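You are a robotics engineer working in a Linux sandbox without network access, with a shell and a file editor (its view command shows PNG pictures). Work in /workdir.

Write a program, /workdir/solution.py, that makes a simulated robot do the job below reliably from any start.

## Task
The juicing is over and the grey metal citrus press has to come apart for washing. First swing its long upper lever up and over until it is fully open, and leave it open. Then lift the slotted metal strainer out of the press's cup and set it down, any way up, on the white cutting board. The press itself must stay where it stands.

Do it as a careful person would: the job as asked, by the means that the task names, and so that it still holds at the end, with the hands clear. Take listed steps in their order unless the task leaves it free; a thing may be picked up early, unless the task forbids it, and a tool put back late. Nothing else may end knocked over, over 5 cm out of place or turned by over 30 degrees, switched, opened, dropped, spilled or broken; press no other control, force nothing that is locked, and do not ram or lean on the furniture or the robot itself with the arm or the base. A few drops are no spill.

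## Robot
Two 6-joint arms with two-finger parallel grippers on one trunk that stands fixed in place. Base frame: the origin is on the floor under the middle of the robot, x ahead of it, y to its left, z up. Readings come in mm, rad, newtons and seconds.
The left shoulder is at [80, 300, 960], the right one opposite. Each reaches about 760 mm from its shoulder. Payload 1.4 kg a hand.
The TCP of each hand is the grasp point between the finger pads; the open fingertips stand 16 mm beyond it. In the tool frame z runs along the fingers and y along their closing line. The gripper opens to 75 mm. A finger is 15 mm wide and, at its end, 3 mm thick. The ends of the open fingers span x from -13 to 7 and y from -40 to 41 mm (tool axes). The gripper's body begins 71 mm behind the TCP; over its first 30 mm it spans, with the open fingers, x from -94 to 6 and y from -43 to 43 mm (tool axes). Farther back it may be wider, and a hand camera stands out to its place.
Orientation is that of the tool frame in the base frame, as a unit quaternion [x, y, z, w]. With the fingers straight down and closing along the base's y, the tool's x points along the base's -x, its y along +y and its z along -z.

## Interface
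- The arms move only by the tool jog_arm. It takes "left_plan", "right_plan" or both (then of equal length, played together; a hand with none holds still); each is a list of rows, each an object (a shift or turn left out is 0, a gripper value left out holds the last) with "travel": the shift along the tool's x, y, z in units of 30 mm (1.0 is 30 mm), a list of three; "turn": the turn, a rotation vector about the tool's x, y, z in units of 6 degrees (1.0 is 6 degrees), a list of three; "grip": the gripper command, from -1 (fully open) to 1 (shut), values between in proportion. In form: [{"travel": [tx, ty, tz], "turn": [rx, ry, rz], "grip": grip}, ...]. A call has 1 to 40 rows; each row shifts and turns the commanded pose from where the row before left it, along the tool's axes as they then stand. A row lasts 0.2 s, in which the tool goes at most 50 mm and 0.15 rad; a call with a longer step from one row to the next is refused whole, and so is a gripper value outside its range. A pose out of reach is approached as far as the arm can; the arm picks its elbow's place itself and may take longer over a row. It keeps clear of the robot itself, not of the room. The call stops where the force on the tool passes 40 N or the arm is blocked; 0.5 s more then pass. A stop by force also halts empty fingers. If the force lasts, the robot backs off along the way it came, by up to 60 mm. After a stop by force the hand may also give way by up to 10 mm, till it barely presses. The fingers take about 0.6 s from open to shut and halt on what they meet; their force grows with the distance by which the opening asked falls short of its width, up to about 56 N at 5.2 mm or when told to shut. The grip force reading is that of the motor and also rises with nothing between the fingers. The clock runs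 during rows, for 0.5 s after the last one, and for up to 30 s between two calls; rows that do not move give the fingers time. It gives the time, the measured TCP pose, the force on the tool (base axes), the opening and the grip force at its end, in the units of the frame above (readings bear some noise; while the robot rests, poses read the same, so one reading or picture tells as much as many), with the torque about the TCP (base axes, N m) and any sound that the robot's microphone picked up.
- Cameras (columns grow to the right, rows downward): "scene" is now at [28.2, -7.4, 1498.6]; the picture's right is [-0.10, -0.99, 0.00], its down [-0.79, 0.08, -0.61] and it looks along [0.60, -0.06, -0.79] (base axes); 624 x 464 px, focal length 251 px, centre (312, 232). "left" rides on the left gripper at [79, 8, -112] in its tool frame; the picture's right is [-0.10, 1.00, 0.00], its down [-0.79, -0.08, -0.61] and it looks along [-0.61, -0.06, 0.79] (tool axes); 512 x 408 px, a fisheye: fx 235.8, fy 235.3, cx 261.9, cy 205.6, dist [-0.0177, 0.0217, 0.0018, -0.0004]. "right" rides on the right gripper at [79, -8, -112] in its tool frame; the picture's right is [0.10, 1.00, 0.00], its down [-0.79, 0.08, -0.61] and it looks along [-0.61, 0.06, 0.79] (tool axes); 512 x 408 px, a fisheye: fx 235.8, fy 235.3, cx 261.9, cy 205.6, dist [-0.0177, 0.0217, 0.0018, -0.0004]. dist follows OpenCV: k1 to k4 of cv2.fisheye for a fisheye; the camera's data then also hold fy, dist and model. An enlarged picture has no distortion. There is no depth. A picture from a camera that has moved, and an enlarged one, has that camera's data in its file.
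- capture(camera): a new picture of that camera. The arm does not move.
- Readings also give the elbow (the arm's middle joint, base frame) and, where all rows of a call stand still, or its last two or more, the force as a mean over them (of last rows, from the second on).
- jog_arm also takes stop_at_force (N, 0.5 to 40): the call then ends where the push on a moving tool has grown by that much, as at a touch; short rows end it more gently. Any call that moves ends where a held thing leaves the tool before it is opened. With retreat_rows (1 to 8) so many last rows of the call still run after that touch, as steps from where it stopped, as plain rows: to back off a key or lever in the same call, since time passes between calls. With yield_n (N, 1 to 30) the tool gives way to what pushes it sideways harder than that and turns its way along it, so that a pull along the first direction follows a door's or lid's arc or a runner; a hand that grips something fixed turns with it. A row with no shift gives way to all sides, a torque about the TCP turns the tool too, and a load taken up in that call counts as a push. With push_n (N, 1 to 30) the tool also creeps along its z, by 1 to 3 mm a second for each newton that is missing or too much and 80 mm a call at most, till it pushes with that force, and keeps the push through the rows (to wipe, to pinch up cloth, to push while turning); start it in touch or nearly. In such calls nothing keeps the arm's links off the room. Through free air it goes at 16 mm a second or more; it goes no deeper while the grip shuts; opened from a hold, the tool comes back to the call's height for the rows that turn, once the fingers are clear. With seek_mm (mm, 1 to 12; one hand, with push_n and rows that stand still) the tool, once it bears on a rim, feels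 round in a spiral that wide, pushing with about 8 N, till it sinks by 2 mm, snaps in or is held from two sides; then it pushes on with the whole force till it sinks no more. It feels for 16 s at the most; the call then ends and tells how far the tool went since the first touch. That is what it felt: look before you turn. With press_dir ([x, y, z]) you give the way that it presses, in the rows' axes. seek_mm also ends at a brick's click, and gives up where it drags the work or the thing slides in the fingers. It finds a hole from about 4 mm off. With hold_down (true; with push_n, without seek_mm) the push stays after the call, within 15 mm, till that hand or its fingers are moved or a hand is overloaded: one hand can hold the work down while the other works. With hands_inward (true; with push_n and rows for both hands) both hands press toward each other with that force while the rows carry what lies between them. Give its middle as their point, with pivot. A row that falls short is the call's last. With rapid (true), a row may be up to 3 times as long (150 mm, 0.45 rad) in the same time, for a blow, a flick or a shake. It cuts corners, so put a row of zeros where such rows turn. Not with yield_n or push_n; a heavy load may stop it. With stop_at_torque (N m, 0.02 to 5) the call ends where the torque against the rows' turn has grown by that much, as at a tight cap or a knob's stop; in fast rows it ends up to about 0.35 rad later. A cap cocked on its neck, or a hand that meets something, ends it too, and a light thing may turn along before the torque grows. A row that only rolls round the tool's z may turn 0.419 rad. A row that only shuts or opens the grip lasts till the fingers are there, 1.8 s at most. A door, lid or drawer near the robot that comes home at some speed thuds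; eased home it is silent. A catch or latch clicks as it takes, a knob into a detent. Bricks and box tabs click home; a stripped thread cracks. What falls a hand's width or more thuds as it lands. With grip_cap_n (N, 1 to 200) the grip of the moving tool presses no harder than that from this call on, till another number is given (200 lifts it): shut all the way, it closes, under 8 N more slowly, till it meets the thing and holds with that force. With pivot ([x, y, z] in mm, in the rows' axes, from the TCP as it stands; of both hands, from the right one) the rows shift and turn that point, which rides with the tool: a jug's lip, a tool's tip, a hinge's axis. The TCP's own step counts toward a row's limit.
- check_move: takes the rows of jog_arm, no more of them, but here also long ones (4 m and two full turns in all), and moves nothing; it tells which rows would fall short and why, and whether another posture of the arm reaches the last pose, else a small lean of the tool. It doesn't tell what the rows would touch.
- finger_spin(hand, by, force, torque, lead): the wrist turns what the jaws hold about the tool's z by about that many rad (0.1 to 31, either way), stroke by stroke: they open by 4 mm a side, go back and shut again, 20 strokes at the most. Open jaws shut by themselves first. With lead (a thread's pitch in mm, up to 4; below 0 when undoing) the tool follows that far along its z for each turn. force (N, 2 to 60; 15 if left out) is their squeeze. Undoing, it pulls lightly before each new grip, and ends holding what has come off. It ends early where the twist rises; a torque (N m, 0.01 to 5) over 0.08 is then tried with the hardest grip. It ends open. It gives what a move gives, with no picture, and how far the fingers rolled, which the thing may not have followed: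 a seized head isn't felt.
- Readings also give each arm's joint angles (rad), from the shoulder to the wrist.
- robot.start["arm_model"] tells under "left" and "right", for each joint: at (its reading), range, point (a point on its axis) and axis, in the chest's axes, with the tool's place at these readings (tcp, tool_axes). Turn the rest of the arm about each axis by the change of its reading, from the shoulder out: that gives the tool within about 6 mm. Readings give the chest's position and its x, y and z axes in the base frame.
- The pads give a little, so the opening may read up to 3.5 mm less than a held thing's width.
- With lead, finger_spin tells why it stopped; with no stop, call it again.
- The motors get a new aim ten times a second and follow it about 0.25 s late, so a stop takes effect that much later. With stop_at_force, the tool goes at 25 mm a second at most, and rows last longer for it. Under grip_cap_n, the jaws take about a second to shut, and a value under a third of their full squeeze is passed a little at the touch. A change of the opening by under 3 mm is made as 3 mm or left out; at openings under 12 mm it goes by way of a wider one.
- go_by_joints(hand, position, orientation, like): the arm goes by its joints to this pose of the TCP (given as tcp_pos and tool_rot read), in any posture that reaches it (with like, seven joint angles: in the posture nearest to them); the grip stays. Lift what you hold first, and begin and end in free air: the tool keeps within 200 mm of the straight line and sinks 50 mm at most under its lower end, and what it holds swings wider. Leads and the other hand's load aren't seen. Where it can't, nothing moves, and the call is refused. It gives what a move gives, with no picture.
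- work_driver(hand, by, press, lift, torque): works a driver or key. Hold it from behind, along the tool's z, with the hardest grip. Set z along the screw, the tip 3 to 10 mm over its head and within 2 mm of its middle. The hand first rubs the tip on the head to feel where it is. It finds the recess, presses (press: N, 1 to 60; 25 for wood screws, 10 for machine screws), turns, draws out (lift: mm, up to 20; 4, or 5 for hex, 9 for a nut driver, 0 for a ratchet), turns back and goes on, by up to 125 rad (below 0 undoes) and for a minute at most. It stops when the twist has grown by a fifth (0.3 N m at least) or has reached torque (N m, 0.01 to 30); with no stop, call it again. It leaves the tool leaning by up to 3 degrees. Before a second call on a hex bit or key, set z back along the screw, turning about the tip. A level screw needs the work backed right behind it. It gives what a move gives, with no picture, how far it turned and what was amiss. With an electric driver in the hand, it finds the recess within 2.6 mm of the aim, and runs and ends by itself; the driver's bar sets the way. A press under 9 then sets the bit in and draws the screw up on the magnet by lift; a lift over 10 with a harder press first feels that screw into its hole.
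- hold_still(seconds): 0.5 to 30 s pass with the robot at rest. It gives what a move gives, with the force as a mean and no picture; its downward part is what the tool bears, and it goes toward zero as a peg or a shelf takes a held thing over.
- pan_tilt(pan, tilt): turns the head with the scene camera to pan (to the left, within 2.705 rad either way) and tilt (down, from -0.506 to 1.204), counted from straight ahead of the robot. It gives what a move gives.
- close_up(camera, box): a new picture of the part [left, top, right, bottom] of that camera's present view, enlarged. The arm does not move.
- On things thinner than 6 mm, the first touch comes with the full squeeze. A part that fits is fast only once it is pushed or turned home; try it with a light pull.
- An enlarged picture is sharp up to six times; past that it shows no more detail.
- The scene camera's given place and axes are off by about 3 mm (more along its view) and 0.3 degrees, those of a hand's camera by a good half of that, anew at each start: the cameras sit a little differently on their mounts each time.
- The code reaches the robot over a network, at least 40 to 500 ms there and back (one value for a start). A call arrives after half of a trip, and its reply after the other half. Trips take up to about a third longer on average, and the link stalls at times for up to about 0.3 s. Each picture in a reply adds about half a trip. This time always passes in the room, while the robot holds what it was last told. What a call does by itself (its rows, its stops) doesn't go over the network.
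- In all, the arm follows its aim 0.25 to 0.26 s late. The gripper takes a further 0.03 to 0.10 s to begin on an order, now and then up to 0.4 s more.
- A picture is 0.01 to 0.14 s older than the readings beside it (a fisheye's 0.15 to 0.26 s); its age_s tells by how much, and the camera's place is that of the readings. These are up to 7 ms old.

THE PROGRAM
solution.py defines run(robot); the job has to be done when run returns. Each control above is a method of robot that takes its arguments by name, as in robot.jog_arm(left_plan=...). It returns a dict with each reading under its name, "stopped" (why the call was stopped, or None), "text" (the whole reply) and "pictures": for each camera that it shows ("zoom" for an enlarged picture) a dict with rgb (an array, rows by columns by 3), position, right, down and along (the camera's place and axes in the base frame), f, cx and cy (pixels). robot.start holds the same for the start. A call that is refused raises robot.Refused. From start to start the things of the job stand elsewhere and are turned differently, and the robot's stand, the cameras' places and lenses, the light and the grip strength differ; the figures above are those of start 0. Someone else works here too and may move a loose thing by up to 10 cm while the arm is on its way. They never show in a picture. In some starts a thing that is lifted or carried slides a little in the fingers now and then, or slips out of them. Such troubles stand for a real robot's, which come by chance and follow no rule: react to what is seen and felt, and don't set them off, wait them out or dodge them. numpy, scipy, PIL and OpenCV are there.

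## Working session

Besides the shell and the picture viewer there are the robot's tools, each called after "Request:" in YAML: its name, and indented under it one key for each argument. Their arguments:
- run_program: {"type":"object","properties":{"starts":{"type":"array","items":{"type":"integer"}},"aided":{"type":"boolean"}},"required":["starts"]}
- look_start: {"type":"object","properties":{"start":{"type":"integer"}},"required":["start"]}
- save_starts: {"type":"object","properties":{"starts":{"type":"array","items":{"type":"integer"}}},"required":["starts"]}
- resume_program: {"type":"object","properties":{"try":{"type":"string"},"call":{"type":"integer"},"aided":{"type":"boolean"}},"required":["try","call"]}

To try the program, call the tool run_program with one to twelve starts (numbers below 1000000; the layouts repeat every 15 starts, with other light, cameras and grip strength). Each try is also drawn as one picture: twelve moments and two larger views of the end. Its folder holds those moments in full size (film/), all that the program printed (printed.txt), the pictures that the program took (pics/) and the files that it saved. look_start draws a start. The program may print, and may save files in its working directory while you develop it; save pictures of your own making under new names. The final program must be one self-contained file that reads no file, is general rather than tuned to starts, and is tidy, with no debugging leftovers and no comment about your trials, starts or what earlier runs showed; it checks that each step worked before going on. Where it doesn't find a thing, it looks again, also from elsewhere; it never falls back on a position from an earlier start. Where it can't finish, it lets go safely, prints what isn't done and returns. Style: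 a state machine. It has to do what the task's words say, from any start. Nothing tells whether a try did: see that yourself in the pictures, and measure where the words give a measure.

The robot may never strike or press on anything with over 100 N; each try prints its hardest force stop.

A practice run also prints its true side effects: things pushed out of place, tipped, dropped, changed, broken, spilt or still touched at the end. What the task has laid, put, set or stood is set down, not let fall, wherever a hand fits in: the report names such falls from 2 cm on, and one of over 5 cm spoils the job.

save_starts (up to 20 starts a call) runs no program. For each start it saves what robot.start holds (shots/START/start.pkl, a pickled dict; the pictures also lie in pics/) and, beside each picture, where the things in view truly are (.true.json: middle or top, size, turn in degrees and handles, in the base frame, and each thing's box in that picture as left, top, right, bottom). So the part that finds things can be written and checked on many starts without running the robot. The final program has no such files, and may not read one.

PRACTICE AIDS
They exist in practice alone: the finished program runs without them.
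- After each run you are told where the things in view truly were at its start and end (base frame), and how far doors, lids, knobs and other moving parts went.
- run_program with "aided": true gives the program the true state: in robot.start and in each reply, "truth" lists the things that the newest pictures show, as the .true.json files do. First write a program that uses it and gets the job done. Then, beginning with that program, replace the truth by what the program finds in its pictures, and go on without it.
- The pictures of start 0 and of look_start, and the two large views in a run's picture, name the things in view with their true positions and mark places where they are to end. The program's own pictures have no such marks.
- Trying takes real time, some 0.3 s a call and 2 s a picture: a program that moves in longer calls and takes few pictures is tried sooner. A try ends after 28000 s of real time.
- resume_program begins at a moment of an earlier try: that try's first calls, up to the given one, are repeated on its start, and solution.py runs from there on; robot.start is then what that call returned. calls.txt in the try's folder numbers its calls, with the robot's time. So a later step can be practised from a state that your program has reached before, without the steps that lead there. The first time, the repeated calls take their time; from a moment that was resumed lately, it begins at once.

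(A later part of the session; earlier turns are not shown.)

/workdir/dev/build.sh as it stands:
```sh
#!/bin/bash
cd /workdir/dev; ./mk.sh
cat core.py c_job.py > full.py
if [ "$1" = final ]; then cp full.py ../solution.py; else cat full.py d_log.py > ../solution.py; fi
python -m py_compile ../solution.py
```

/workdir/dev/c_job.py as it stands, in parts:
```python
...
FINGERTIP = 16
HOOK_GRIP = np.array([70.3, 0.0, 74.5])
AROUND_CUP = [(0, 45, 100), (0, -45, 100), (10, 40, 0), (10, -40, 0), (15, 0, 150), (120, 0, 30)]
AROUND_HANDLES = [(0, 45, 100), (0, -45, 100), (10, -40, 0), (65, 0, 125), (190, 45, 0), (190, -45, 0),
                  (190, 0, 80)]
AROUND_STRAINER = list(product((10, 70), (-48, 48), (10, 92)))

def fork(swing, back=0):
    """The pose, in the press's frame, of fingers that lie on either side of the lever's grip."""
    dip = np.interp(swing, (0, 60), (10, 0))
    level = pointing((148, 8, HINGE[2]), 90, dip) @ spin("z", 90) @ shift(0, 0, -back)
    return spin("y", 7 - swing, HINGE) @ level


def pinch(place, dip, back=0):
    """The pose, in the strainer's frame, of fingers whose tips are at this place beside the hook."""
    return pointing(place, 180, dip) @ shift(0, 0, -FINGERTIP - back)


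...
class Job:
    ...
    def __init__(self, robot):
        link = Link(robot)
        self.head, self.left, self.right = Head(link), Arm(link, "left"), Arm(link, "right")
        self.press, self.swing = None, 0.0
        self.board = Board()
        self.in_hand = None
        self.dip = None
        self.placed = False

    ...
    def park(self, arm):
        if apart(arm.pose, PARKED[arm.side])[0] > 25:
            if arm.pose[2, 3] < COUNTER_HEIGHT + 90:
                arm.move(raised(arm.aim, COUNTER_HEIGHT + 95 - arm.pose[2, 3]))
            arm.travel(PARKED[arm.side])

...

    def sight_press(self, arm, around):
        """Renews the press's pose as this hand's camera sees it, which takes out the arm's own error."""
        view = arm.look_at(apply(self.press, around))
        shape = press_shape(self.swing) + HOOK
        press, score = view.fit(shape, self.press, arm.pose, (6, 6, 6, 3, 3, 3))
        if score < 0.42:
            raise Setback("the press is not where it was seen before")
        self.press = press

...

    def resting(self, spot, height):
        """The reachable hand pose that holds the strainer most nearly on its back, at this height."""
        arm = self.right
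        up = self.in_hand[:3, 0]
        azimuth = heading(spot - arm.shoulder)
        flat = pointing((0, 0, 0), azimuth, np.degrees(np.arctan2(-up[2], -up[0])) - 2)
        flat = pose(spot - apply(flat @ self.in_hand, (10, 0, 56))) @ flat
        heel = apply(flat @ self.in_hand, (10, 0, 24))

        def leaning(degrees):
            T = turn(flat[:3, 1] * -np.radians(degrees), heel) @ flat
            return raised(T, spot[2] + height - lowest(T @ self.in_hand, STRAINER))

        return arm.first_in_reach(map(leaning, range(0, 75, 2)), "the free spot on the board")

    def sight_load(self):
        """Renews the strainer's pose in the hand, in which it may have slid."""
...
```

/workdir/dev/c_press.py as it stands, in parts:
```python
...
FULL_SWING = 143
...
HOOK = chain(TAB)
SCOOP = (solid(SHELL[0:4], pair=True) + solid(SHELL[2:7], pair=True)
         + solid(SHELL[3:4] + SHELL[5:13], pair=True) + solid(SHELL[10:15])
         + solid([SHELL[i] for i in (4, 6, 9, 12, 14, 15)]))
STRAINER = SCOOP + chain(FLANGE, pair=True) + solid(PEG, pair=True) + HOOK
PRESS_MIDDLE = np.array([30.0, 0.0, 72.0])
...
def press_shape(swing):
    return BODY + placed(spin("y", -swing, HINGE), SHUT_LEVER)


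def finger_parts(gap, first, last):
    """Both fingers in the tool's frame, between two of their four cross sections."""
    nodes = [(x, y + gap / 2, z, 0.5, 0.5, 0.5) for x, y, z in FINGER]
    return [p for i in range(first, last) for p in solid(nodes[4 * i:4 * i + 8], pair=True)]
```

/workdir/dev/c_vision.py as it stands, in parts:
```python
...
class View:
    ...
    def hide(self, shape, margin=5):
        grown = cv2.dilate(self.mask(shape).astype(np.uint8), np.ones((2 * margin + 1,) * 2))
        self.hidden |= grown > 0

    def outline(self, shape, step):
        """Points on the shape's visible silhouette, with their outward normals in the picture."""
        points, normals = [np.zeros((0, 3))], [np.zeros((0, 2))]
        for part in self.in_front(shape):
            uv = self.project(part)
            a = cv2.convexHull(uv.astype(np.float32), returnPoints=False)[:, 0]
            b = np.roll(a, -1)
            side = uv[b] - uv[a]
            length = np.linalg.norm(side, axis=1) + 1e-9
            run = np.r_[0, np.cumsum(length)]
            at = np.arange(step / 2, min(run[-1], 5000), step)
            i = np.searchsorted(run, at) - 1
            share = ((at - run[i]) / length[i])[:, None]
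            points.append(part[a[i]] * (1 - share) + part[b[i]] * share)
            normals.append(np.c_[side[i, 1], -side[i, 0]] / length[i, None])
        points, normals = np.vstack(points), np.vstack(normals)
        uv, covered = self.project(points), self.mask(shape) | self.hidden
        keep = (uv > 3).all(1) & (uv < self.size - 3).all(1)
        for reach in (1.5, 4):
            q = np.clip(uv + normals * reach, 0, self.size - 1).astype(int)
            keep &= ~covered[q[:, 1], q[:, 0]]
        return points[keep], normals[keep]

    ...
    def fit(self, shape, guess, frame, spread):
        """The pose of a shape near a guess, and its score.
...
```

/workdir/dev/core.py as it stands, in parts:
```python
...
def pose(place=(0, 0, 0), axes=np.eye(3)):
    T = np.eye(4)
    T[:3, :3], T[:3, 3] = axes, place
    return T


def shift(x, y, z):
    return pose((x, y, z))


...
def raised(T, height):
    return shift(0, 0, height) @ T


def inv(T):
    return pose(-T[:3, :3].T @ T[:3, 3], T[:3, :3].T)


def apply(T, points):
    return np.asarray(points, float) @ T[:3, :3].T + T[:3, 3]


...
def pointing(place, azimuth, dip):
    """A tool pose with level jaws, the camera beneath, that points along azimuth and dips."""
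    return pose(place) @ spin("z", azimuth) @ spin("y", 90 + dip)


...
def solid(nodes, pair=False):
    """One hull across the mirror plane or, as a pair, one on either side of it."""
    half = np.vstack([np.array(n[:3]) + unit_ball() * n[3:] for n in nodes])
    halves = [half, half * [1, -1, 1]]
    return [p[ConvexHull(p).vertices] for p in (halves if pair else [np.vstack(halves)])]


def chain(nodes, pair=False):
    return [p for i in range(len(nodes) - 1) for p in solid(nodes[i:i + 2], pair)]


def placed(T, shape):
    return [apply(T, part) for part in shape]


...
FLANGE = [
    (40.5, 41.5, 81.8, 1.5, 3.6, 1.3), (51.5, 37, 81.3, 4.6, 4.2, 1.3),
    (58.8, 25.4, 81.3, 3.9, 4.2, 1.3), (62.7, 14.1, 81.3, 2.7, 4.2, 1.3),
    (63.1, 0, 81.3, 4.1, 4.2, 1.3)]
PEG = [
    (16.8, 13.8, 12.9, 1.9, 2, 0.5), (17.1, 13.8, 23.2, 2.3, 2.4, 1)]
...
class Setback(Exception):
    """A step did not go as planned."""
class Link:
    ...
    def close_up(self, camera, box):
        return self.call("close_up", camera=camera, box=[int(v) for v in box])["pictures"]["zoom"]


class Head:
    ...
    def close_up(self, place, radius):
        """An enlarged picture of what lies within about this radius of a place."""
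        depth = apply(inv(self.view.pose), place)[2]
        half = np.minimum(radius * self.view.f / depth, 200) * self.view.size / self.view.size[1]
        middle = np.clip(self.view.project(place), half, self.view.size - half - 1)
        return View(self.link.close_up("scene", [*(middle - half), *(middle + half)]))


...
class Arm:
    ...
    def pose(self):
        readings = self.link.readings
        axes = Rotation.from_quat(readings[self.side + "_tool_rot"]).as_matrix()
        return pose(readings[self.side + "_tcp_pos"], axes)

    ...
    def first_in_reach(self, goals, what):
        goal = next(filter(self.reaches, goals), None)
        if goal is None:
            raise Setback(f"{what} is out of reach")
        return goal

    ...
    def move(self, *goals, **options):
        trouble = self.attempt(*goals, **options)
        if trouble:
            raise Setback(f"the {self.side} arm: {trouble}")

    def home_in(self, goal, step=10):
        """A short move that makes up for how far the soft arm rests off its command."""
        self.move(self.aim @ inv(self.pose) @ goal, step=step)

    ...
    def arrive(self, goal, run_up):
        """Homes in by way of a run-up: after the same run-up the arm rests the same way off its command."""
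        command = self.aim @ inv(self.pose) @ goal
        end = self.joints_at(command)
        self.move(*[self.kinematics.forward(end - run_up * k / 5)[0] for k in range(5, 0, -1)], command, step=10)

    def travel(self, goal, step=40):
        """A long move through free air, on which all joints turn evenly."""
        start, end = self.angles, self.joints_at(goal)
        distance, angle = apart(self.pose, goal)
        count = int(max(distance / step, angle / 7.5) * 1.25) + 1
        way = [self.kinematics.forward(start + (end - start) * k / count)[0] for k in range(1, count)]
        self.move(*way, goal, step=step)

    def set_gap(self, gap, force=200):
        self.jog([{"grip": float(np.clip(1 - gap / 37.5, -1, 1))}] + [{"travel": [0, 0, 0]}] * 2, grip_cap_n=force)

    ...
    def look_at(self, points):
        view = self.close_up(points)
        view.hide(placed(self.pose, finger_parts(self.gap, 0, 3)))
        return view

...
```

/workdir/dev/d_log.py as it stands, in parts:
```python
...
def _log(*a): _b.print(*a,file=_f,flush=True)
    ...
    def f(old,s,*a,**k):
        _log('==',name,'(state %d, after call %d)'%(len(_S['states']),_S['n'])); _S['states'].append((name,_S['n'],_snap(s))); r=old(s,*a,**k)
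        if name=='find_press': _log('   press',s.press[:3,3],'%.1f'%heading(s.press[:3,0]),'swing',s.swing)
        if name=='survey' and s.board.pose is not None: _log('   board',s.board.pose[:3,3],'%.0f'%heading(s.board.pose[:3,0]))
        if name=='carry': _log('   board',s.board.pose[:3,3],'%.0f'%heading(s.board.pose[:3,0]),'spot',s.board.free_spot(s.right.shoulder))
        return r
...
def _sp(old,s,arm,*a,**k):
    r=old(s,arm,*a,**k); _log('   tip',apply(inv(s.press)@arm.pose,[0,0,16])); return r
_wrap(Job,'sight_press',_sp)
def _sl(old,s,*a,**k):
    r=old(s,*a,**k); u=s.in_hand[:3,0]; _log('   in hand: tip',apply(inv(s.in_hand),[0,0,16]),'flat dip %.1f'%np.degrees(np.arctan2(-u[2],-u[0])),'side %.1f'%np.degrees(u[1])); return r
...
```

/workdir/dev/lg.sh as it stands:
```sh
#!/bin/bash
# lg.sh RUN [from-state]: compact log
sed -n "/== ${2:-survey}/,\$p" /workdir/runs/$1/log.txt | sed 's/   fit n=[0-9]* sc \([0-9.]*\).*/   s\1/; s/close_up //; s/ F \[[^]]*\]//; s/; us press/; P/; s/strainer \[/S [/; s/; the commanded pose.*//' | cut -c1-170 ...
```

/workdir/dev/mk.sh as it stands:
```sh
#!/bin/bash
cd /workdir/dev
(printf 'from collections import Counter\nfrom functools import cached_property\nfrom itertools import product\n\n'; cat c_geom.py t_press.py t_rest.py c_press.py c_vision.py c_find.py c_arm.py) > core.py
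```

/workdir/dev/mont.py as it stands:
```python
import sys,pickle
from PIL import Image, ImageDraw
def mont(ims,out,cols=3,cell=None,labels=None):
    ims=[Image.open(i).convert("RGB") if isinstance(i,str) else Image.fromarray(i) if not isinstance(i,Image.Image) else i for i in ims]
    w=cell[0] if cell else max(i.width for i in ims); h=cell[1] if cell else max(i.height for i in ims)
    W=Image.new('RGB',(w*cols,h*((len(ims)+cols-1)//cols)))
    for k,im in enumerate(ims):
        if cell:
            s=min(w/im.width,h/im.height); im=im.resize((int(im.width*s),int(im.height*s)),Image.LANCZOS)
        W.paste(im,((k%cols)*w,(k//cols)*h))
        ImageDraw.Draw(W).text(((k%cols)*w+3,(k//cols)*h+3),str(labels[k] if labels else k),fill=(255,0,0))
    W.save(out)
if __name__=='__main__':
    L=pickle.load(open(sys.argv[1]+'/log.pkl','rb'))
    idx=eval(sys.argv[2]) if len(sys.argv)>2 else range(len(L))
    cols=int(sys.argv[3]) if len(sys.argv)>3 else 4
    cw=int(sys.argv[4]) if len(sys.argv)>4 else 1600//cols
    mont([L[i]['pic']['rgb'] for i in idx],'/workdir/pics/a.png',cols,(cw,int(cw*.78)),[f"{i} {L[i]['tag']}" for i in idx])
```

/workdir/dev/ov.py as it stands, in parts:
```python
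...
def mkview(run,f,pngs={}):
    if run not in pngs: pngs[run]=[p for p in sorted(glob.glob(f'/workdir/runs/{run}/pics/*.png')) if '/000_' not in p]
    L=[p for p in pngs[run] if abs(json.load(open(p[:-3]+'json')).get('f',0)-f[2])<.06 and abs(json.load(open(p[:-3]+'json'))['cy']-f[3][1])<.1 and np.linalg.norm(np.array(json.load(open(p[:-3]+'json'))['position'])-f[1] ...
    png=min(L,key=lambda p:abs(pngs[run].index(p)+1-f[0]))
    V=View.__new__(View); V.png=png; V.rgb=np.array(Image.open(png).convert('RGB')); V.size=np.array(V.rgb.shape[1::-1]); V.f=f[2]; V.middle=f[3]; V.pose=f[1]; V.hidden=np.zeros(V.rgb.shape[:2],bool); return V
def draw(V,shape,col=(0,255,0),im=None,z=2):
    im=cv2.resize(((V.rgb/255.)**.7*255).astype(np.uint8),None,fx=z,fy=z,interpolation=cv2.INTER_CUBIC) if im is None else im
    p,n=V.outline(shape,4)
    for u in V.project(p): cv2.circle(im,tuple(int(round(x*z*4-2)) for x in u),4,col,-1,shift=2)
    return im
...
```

```bash
cd /workdir/dev; python - <<'E'
s=open('c_job.py').read()
a=s.index("    def sight_press("); b=s.index("    def resting(")
s=s[:a]+'''    def sight_press(self, arm, guess, around):
        """The press's pose as this hand's camera sees it, which takes out the arm's own error."""
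        view = arm.look_at(apply(guess, around))
        press, score = view.fit(press_shape(self.swing) + HOOK, guess, arm.pose, (7, 7, 7, 3.5, 3.5, 3.5))
        if score < 0.42:
            raise Setback("the press is not where it was seen before")
        return press

    def fork_lever(self):
        arm = self.left
        arm.set_gap(34)
        arm.travel(raised(self.press @ fork(self.swing, 75), 70))
        press = self.sight_press(arm, self.press, AROUND_HANDLES)
        for back in (70, 40):
            arm.home_in(press @ fork(self.swing, back), step=20)
            press = self.sight_press(arm, press, AROUND_HANDLES)
        arm.home_in(press @ fork(self.swing))
        arm.set_gap(23)
        self.work = press
        return self.swing_lever

    def swing_lever(self):
        arm, end = self.left, FULL_SWING - 1
        arm.move(*[self.work @ fork(swing) for swing in np.linspace(self.swing, end, 38)[1:]])
        arm.set_gap(55)
        arm.move(self.work @ fork(end, 50), raised(self.work @ fork(end, 100), 20), step=20)
        self.park(arm)
        return self.survey

    def sight_profile(self, press, profile):
        """Corrects the press's pose for the right hand by where the left camera sees the right fingers."""
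        arm, shape = self.right, press_shape(self.swing) + RIM
        hand, fingers = profile @ inv(press) @ arm.pose, finger_parts(arm.gap, 0, 2)
        view = self.left.look_at(apply(profile, AROUND_PROFILE))
        with view.hiding(placed(hand, finger_parts(arm.gap, 0, 3)), 15):
            profile, press_score = view.fit(shape, profile, profile @ pose(HOOK_GRIP), (2, 1, 2, 0.5, 1, 0.5))
        with view.hiding(placed(profile, shape) + placed(hand, finger_parts(arm.gap, 2, 3)), 2):
            hand, score = view.fit(fingers, hand, hand @ shift(0, 0, FINGERTIP), (4, 0.3, 4, 0.3, 1, 0.3))
        if min(score, press_score) > 0.45:
            tips = [apply(inv(P) @ H, (0, 0, FINGERTIP)) for P, H in ((press, arm.pose), (profile, hand))]
            press = press @ pose((tips[0] - tips[1]) * (1, 0, 1))
        return press, profile

    def grasp_hook(self):
        arm, self.dip = self.right, 22
        self.left.set_gap(75)
        self.left.travel(self.press @ WATCHING)
        profile = self.sight_press(self.left, self.press, AROUND_PROFILE)
        arm.set_gap(22)
        arm.travel(raised(self.press @ pinch(HOOK_GRIP, 15, 80), 55))
        press = self.sight_press(arm, self.press, AROUND_CUP)
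        run_up = arm.run_up(press @ pinch(HOOK_GRIP, self.dip))
        for back in (45, 20, 7, 0, 0, 0, 0, 0):
            arm.arrive(press @ pinch(HOOK_GRIP, self.dip, back), run_up)
            press = self.sight_press(arm, press, AROUND_CUP)
            if back < 25:
                press, profile = self.sight_profile(press, profile)
            miss = apply(inv(press) @ arm.pose, (0, 0, FINGERTIP)) - HOOK_GRIP
            if (np.abs(miss) < (1.0, 1.8, 1.8)).all():
                break
        arm.set_gap(0, 15)
        arm.set_gap(0)
        if not 5 < arm.gap < 16:
            raise Setback("the fingers missed the hook")
        self.work, self.in_hand = press, inv(arm.pose) @ press
        return self.lift_out

    def lift_out(self):
        arm = self.right
        offset = arm.aim @ inv(arm.pose)
        way = [arm.first_in_reach((offset @ self.work @ pinch(HOOK_GRIP + (out, 0, up), dip)
                                   for dip in range(self.dip, 0, -2)), "the way out of the cup")
               for out, up in ((0, 12), (1, 32), (4, 52), (9, 72), (15, 100), (45, 115))]
        arm.move(*way[:3], step=8)
        self.left.close_up(apply(self.press, AROUND_PROFILE))
        arm.move(*way[3:], step=8)
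        self.sight_load()
        self.park(self.left)
        return self.carry

'''+s[b:]
s=s.replace("HOOK_GRIP = np.array([70.3, 0.0, 74.5])","HOOK_GRIP = np.array([71.3, 0.0, 72.0])\nWATCHING = pointing((72, -220, 120), 90, 28) @ shift(-79, -8, 112)")
s=s.replace("AROUND_STRAINER =","AROUND_PROFILE = list(product((-15, 125), (0,), (5, 135)))\nAROUND_STRAINER =")
s=s.replace("        self.in_hand = None\n","        self.work, self.in_hand = None, None\n")
open('c_job.py','w').write(s)
s=open('c_press.py').read()
s=s.replace("STRAINER = SCOOP + chain(FLANGE, pair=True) + solid(PEG, pair=True) + HOOK","RIM = chain(FLANGE, pair=True) + HOOK\nSTRAINER = SCOOP + RIM + solid(PEG, pair=True)")
open('c_press.py','w').write(s)
s=open('c_vision.py').read()
s=s.replace('''    def outline(self''','''    @contextmanager
    def hiding(self, shape, margin):
        hidden = self.hidden.copy()
        self.hide(shape, margin)
        yield
        self.hidden = hidden

    def outline(self''')
open('c_vision.py','w').write(s)
s=open('mk.sh').read().replace("from functools","from contextlib import contextmanager\\nfrom functools");open('mk.sh','w').write(s)
s=open('d_log.py').read()
s=s.replace("_log('   tip',apply(inv(s.press)@arm.pose,[0,0,16])); return r","_log('   tip',apply(inv(r)@arm.pose,[0,0,16])); return r")
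s=s.replace("def _sl(","def _spr(old,s,*a,**k):\n    r=old(s,*a,**k); _log('   SIDE tip',apply(inv(r[0])@s.right.pose,[0,0,16])); return r\n_wrap(Job,'sight_profile',_spr)\ndef _sl(")
open('d_log.py','w').write(s)
E
./build.sh; sed -i 's/; s\/; the commanded pose.\*\/\/.\x27/&/' lg.sh
```

```text
(no output)
```

Request:
run_program:
  starts: [7,5]
  aided: true

```text
start 7: the program ran to its end; ended at 115 s after 63 calls; force stops 0; side effects: none; picture: runs/016_start7/film.png
truly, at the start (base frame, mm): citrus press lever middle [526.0, 65.0, 994.0], turned to 143.0 degrees (shut 143.0, open 0.0); slotted strainer middle [528.0, 73.0, 962.0], turned 63.0 degrees; board top [493.0, -338.0, 921.0], turned -93.0 degrees; lemon half middle [438.0, -245.0, 930.0]; plastic board middle [493.0, -338.0, 915.0], turned -93.0 degrees; right front ring knob middle [140.0, 477.0, 840.0], turned to 0.0 degrees (shut 0.0, open 180.0); dark blue dishcloth middle [454.0, 487.0, 919.0], its own corners [[598.0, 481.0, 914.0], [482.0, 625.0, 916.0], [318.0, 490.0, 913.0], [424.0, 356.0, 918.0]], 82% lying open; right rear ring knob middle [75.0, 477.0, 840.0], turned to 0.0 degrees (shut 0.0, open 180.0); lemon middle [558.0, -251.0, 949.0], turned -63.0 degrees; lemon half middle [573.0, -342.0, 937.0]; seasoning sachet middle [424.0, 270.0, 915.0], turned -140.0 degrees; bowl cupboard drawer middle [575.0, -197.0, 747.0], slid to 0.0 (shut 0.0, open 380.0); avocado chunk middle [550.0, 348.0, 934.0]; tomato piece middle [558.0, 353.0, 959.0]; avocado chunk middle [534.0, 310.0, 936.0]; tomato piece middle [571.0, 366.0, 963.0]
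truly, at the end (base frame, mm): citrus press lever middle [565.0, 144.0, 1040.0], turned to -0.0 degrees (shut 143.0, open 0.0); slotted strainer middle [439.0, -367.0, 955.0], turned 171.0 degrees; board top [493.0, -338.0, 921.0], turned -93.0 degrees; seasoning sachet middle [424.0, 270.0, 915.0], turned -140.0 degrees; dark blue dishcloth middle [454.0, 487.0, 919.0], its own corners [[598.0, 481.0, 914.0], [482.0, 625.0, 916.0], [318.0, 490.0, 913.0], [424.0, 356.0, 918.0]], 82% lying open; avocado chunk middle [534.0, 310.0, 936.0]; tomato piece middle [558.0, 353.0, 959.0]; avocado chunk middle [550.0, 348.0, 934.0]; tomato piece middle [564.0, 336.0, 961.0]; tablespoon middle [524.0, 265.0, 972.0], turned -11.0 degrees; avocado chunk middle [531.0, 275.0, 932.0]; tomato piece middle [571.0, 366.0, 963.0]; tomato piece middle [541.0, 266.0, 944.0]; tomato piece middle [576.0, 352.0, 964.0]; tomato piece middle [562.0, 292.0, 955.0]; right front ring knob middle [140.0, 477.0, 840.0], turned to 0.0 degrees (shut 0.0, open 180.0)
truly, parts that move: citrus press lever turns from 143 (shut) to 0 (open) degrees: 143 at the start, -0 to 143 on the way, -0 at the end; right front ring knob turns from 0 (shut) to 180 (open) degrees: 0 at the start, 0 to 0 on the way, 0 at the end; right rear ring knob turns from 0 (shut) to 180 (open) degrees: 0 at the start, 0 to 0 on the way, 0 at the end; bowl cupboard drawer slides from 0 (shut) to 380 (open) mm: 0 at the start, 0 to 0 on the way, 0 at the end

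start 5: the program ran to its end; ended at 119 s after 73 calls; force stops 0; side effects: none; picture: runs/016_start5/film.png
truly, at the start (base frame, mm): citrus press lever middle [626.0, 65.0, 994.0], turned to 143.0 degrees (shut 143.0, open 0.0); slotted strainer middle [628.0, 73.0, 962.0], turned 63.0 degrees; board top [575.0, -328.0, 921.0], turned -102.0 degrees; seasoning sachet middle [524.0, 270.0, 915.0], turned -140.0 degrees; avocado chunk middle [631.0, 275.0, 932.0]; right front ring knob middle [240.0, 477.0, 840.0], turned to 0.0 degrees (shut 0.0, open 180.0); avocado chunk middle [634.0, 310.0, 936.0]; dark blue dishcloth middle [554.0, 487.0, 919.0], its own corners [[698.0, 481.0, 914.0], [582.0, 625.0, 916.0], [418.0, 490.0, 913.0], [524.0, 356.0, 918.0]], 82% lying open; lemon half middle [534.0, -228.0, 930.0]; tomato piece middle [641.0, 266.0, 944.0]; tablespoon middle [624.0, 265.0, 972.0], turned -11.0 degrees; avocado chunk middle [650.0, 348.0, 934.0]; avocado chunk middle [661.0, 284.0, 937.0]; tomato piece middle [659.0, 273.0, 953.0]; tomato piece middle [662.0, 292.0, 955.0]; plastic board middle [575.0, -328.0, 915.0], turned -102.0 degrees
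truly, at the end (base frame, mm): citrus press lever middle [667.0, 147.0, 1040.0], turned to -0.0 degrees (shut 143.0, open 0.0); slotted strainer middle [510.0, -383.0, 955.0], turned 170.0 degrees; board top [575.0, -328.0, 921.0], turned -102.0 degrees; right front ring knob middle [240.0, 477.0, 840.0], turned to 0.0 degrees (shut 0.0, open 180.0); right rear ring knob middle [175.0, 477.0, 840.0], turned to 0.0 degrees (shut 0.0, open 180.0); seasoning sachet middle [524.0, 270.0, 915.0], turned -140.0 degrees; dark blue dishcloth middle [554.0, 487.0, 919.0], its own corners [[698.0, 481.0, 914.0], [582.0, 625.0, 916.0], [418.0, 490.0, 913.0], [524.0, 356.0, 918.0]], 82% lying open; avocado chunk middle [634.0, 310.0, 936.0]; avocado chunk middle [631.0, 275.0, 932.0]; tablespoon middle [624.0, 265.0, 972.0], turned -11.0 degrees; avocado chunk middle [650.0, 348.0, 934.0]; tomato piece middle [641.0, 266.0, 944.0]; tomato piece middle [671.0, 366.0, 963.0]; tomato piece middle [662.0, 292.0, 955.0]; plastic board middle [575.0, -328.0, 915.0], turned -102.0 degrees; tomato piece middle [659.0, 273.0, 953.0]
truly, parts that move: citrus press lever turns from 143 (shut) to 0 (open) degrees: 143 at the start, -0 to 143 on the way, -0 at the end; right front ring knob turns from 0 (shut) to 180 (open) degrees: 0 at the start, 0 to 0 on the way, 0 at the end; right rear ring knob turns from 0 (shut) to 180 (open) degrees: 0 at the start, 0 to 0 on the way, 0 at the end; bowl cupboard drawer slides from 0 (shut) to 380 (open) mm: 0 at the start, 0 to 0 on the way, 0 at the end
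```

```bash
cd /workdir; for r in 7 5; do dev/lg.sh 016_start$r grasp_hook | sed 's/ right / /g; s/P \[[^]]*\] y.. t0//g; s/ S \[528, 73, 962\] y6. t0;//g; s/ S \[628, 73, 962\] y6. t0;//g' | sed '/== survey/,$d'; done; cd dev; cat > ov2.py <<'E'
from ov import *
ims=[]
for run in sys.argv[1:]:
    F=pickle.load(open(f'../runs/{run}/fits.pkl','rb')); i=max(i for i,f in enumerate(F) if f[4]==4 and f[0]>5); a,b=F[i-1],F[i]
    V=mkview(run,a); sh=placed(a[8],press_shape(143)+RIM); im=draw(V,sh); V.hide(sh,2); draw(V,placed(b[8],finger_parts(22,0,3)),(255,0,0),im); ims.append(im[::-1,::-1].copy())
mont(ims,'/tmp/m.png',2,(800,800))
E
python ov2.py 016_start7 016_start5
```

```text
== grasp_hook (state 6, after call 24)
#25 48.8s left 3r [300. 377.6 1073.7] az 14 dip 62 err [0. -2.4 -1.3] gap 74.9 0.0 
#26 52.0s left 12r [440.7 78.1 1050.2] az -27 dip 28 err [0. 1.2 3. ] gap 74.9 0.0 p10 left  s0.71 tip [79.7 -70.6 136.8]
#28 54.5s 3r [250.6 -487.3 1056.9] az -45 dip 70 err [0.6 2.7 -3.1] gap 22.4 0.0 
#29 59.5s 21r [477.2 -35.2 1067.6] az 62 dip 15 err [0.5 1.2 5.8] gap 22.4 0.0 p11  s0.54 tip [145.3 9.1 144. ]
#31 63.4s 12r [482.4 -3.1 1009.4] az 65 dip 20 err [-1.5 -2. 0. ] gap 22.4 0.0 p12  s0.52 tip [115.7 -1.7 85.1]
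#33 66.5s 8r [494.8 19.8 1008. ] az 64 dip 18 err [-1.9 -1.8 2.8] gap 22.4 0.0 p13  s0.53 tip [93.8 -1.1 83. ] p14 left  s0.68 s0.65 SIDE tip [90. -1.1 82.6]
#36 70.1s 7r [502.2 30.4 1002.2] az 65 dip 19 err [-1. -2.1 4.1] gap 22.4 0.1 p15  s0.54 tip [80. 0.6 74.4] p16 left  s0.68 s0.69 SIDE tip [77.3 0.6 77.6]
#39 73.7s 7r [503.8 36.1 995.4] az 65 dip 22 err [-1.5 -2.3 2.2] gap 22.4 0.2 p17  s0.49 tip [73.8 -0.5 69.3] p18 left  s0.68 s0.95 SIDE tip [73.5 -0.5 70.3]
#42 77.5s 8r [505. 37.2 997.1] az 64 dip 18 err [-1.5 -2.6 3. ] gap 22.4 0.1 p19  s0.59 tip [71.7 1.4 73.7] p20 left  s0.68 s0.95 SIDE tip [70.9 1.4 72.8]
#45 81.0s 3r [504.8 37.5 997. ] az 64 dip 18 err [-1.7 -2.3 2.9] gap 10.2 14.8 
#46 82.4s 3r [504.8 37.5 997. ] az 64 dip 18 err [-1.7 -2.3 2.9] gap 9.2 53.9 
== lift_out (state 7, after call 46)
#47 85.0s 9r [501.6 33.8 1029. ] az 64 dip 21 err [-1.1 0.1 -16.4] gap 9.2 52.8 p21 left S [525, 71, 993] y63 t2; 
#49 88.8s 13r [486. -2.3 1099.1] az 64 dip 20 err [2.3 3.8 -7.2] gap 9.2 52.6 p22 S [509, 37, 1064] y63 t2;  s0.65 s0.65 s0.65 s0.65 s0.61 s0.42 s0.29 in hand: tip [70.7 0.5 73.1] flat dip 113.2 side 1.1
#51 93.8s left 12r [299.8 380.2 1070.9] az 15 dip 62 err [-0.2 0.2 -4.1] gap 74.9 0.0 
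== carry (state 8, after call 51)
#52 98.1s 17r [396.6 -357.4 1098.3] az -9 dip 68 err [-1.5 0.3 -4.9] gap 9.2 53.2 p23 capture scene S [406, -356, 1048] y-10 t50 p24 S [406, -356, 1048] y-10 t50 s0.73 s0.73 s0.72 s0.73 s0.72 s0.33 s0.25 in hand: tip [72.4 0.6 73.5] flat dip 112.7 side 1.3 board [492. -340. 921.] 86 spot [445. -366.8 921. ]
== set_down (state 9, after call 54)
#55 103.2s 7r [414.9 -359.3 1042.8] az -9 dip 79 err [-1.7 1.6 2.3] gap 8.9 52.9 
#56 104.9s 4r [418.5 -361.4 1028.6] az -11 dip 81 err [-3.1 1.7 2. ] gap 8.9 53.4 
#57 106.9s 6r [425.5 -362.5 1015.7] az -10 dip 82 err [-0.7 1.2 6.4] gap 8.9 52.6 
#58 108.5s 3r [425.1 -362.4 1015. ] az -10 dip 82 err [-1.1 1.3 5.7] gap 39.9 0.1 
#59 110.8s 7r [408.9 -359.1 1068.7] az -10 dip 73 err [2.1 0.1 -0.9] gap 39.9 0.1 
#60 113.2s 8r [251.1 -488.2 1059.2] az -45 dip 70 err [1.1 1.8 -0.8] gap 39.9 0.0 
== grasp_hook (state 6, after call 25)
#26 46.7s left 3r [301.3 378.7 1072.8] az 14 dip 62 err [1.3 -1.3 -2.2] gap 74.7 0.0 
#27 49.9s left 13r [532.6 80.8 1046.7] az -26 dip 29 err [-3.9 3.5 -0.5] gap 74.7 0.0 p10 left S [629, 73, 962] y64 t0;  s0.70 tip [73.5 -75.7 119. ]
#29 52.1s 3r [249.3 -488.4 1058.6] az -45 dip 71 err [-0.7 1.6 -1.4] gap 22.3 0.1 
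#30 57.0s 21r [573.6 -38.2 1064.1] az 63 dip 15 err [-0.9 -2.9 2.3] gap 22.3 0.1 p11 S [629, 73, 962] y64 t0;  s0.59 tip [157.8 -3.3 153. ]
#32 60.8s 13r [596.8 2.3 1002.4] az 63 dip 22 err [-1.5 -1.3 2.8] gap 22.3 0.1 p12 S [629, 73, 962] y64 t0;  s0.53 tip [112.8 1.1 89.4]
#34 63.6s 8r [607.4 22.9 993.2] az 63 dip 22 err [-0.4 -1.7 3.5] gap 22.3 0.1 p13 S [629, 73, 962] y64 t0;  s0.53 tip [89.4 2.4 79.4] p14 left S [629, 73, 962] y64 t0;  s0.69 s0.78 SIDE tip [93.2 2.4 85.8]
#37 66.7s 7r [612.4 37.7 981.5] az 63 dip 21 err [-0.3 -1.7 2.9] gap 22.3 0.1 p15 S [629, 73, 962] y64 t0;  s0.63 tip [76.7 0.3 69.3] p16 left S [629, 73, 962] y64 t0;  s0.67 s0.94 SIDE tip [75.8 0.3 68.1]
#40 70.0s 8r [614.8 41.4 987.8] az 63 dip 21 err [0.3 -2.2 5.2] gap 22.3 0.0 p17 S [629, 73, 962] y64 t0;  s0.58 tip [71.6 1. 73.4] p18 left S [629, 73, 962] y64 t0;  s0.69 s0.71 SIDE tip [78.8 1. 74.9]
#43 73.3s 8r [617.3 47.7 982.9] az 63 dip 24 err [0.1 -3.1 2.9] gap 22.3 0.0 p19 S [629, 73, 962] y64 t0;  s0.56 tip [66.3 0.2 66.5] p20 left S [629, 73, 962] y64 t0;  s0.69 s0.81 SIDE tip [64.5 0.2 68.3]
#46 76.7s 9r [612.8 43.3 988.5] az 64 dip 23 err [-1.3 -1.5 4.7] gap 22.3 0.0 p21 S [629, 73, 962] y64 t0;  s0.58 tip [71. -1. 75.4] p22 left S [629, 73, 962] y64 t0;  s0.70 s0.88 SIDE tip [73.5 -1. 80.2]
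#49 79.8s 7r [614.9 44.1 978.9] az 62 dip 22 err [-0.7 -2.2 3.6] gap 22.3 0.0 p23 S [629, 73, 962] y64 t0;  s0.68 tip [69.3 1.4 65.6] p24 left S [629, 73, 962] y64 t0;  s0.69 s0.94 SIDE tip [69.4 1.4 64.8]
#52 83.3s 9r [613. 43. 987.8] az 62 dip 22 err [-0.4 -2.5 5.2] gap 22.3 0.1 p25 S [629, 73, 962] y64 t0;  s0.59 tip [71.3 0.4 75.7] p26 left S [629, 73, 962] y64 t0;  s0.70 s0.90 SIDE tip [74.4 0.4 79.9]
#55 86.6s 3r [614.1 43.3 986. ] az 61 dip 22 err [0.7 -2.2 3.4] gap 10.7 13.9 
#56 87.9s 3r [613.7 43. 986. ] az 61 dip 23 err [0.3 -2.5 3.4] gap 9.0 49.9 
== lift_out (state 7, after call 56)
#57 90.1s 8r [611.9 42.2 1014.4] az 61 dip 23 err [0.5 -2.5 -13.8] gap 8.9 49.5 p27 left S [628, 74, 989] y63 t4; 
#59 93.6s 13r [592.3 10. 1076.6] az 62 dip 23 err [1.1 1.6 -14.3] gap 8.9 50.1 p28 S [606, 46, 1051] y63 t4;  s0.65 s0.66 s0.67 s0.66 s0.67 s0.29 s0.27 in hand: tip [74.1 0.8 73.8] flat dip 109.2 side 0.9
#61 98.7s left 14r [302.8 380.1 1075.8] az 15 dip 62 err [2.8 0.1 0.8] gap 74.7 0.1 
== carry (state 8, after call 61)
#62 103.3s 19r [460.7 -377.2 1099.7] az -11 dip 64 err [2. 0.8 -5.7] gap 8.9 49.7 p29 capture scene S [476, -376, 1054] y-7 t45 p30 S [476, -376, 1054] y-7 t45 s0.76 s0.75 s0.75 s0.75 s0.74 s0.72 s0.26 in hand: tip [72.8 0.5 73.4] flat dip 110.6 side 0.7 board [572. -324. 921.] 78 spot [512.4 -388. 921. ]
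== set_down (state 9, after call 64)
#65 108.2s 8r [475.4 -380.1 1043.5] az -11 dip 73 err [-1.2 0.6 2.2] gap 8.9 49.9 
#66 109.8s 4r [478.3 -380.5 1030.1] az -11 dip 74 err [-1.2 1.2 2.2] gap 8.9 50.3 
#67 111.7s 6r [485.9 -382.1 1016. ] az -11 dip 73 err [4.9 0.4 5.2] gap 8.7 50.2 
#68 113.1s 3r [485.2 -382.2 1015.5] az -11 dip 73 err [4.2 0.3 4.7] gap 39.7 0.1 
#69 115.3s 7r [472.3 -379.4 1064.7] az -11 dip 69 err [2.2 0.1 -4.9] gap 39.7 0.0 
#70 117.8s 9r [250.3 -489.8 1059.6] az -46 dip 70 err [0.3 0.2 -0.4] gap 39.7 0.0 
```

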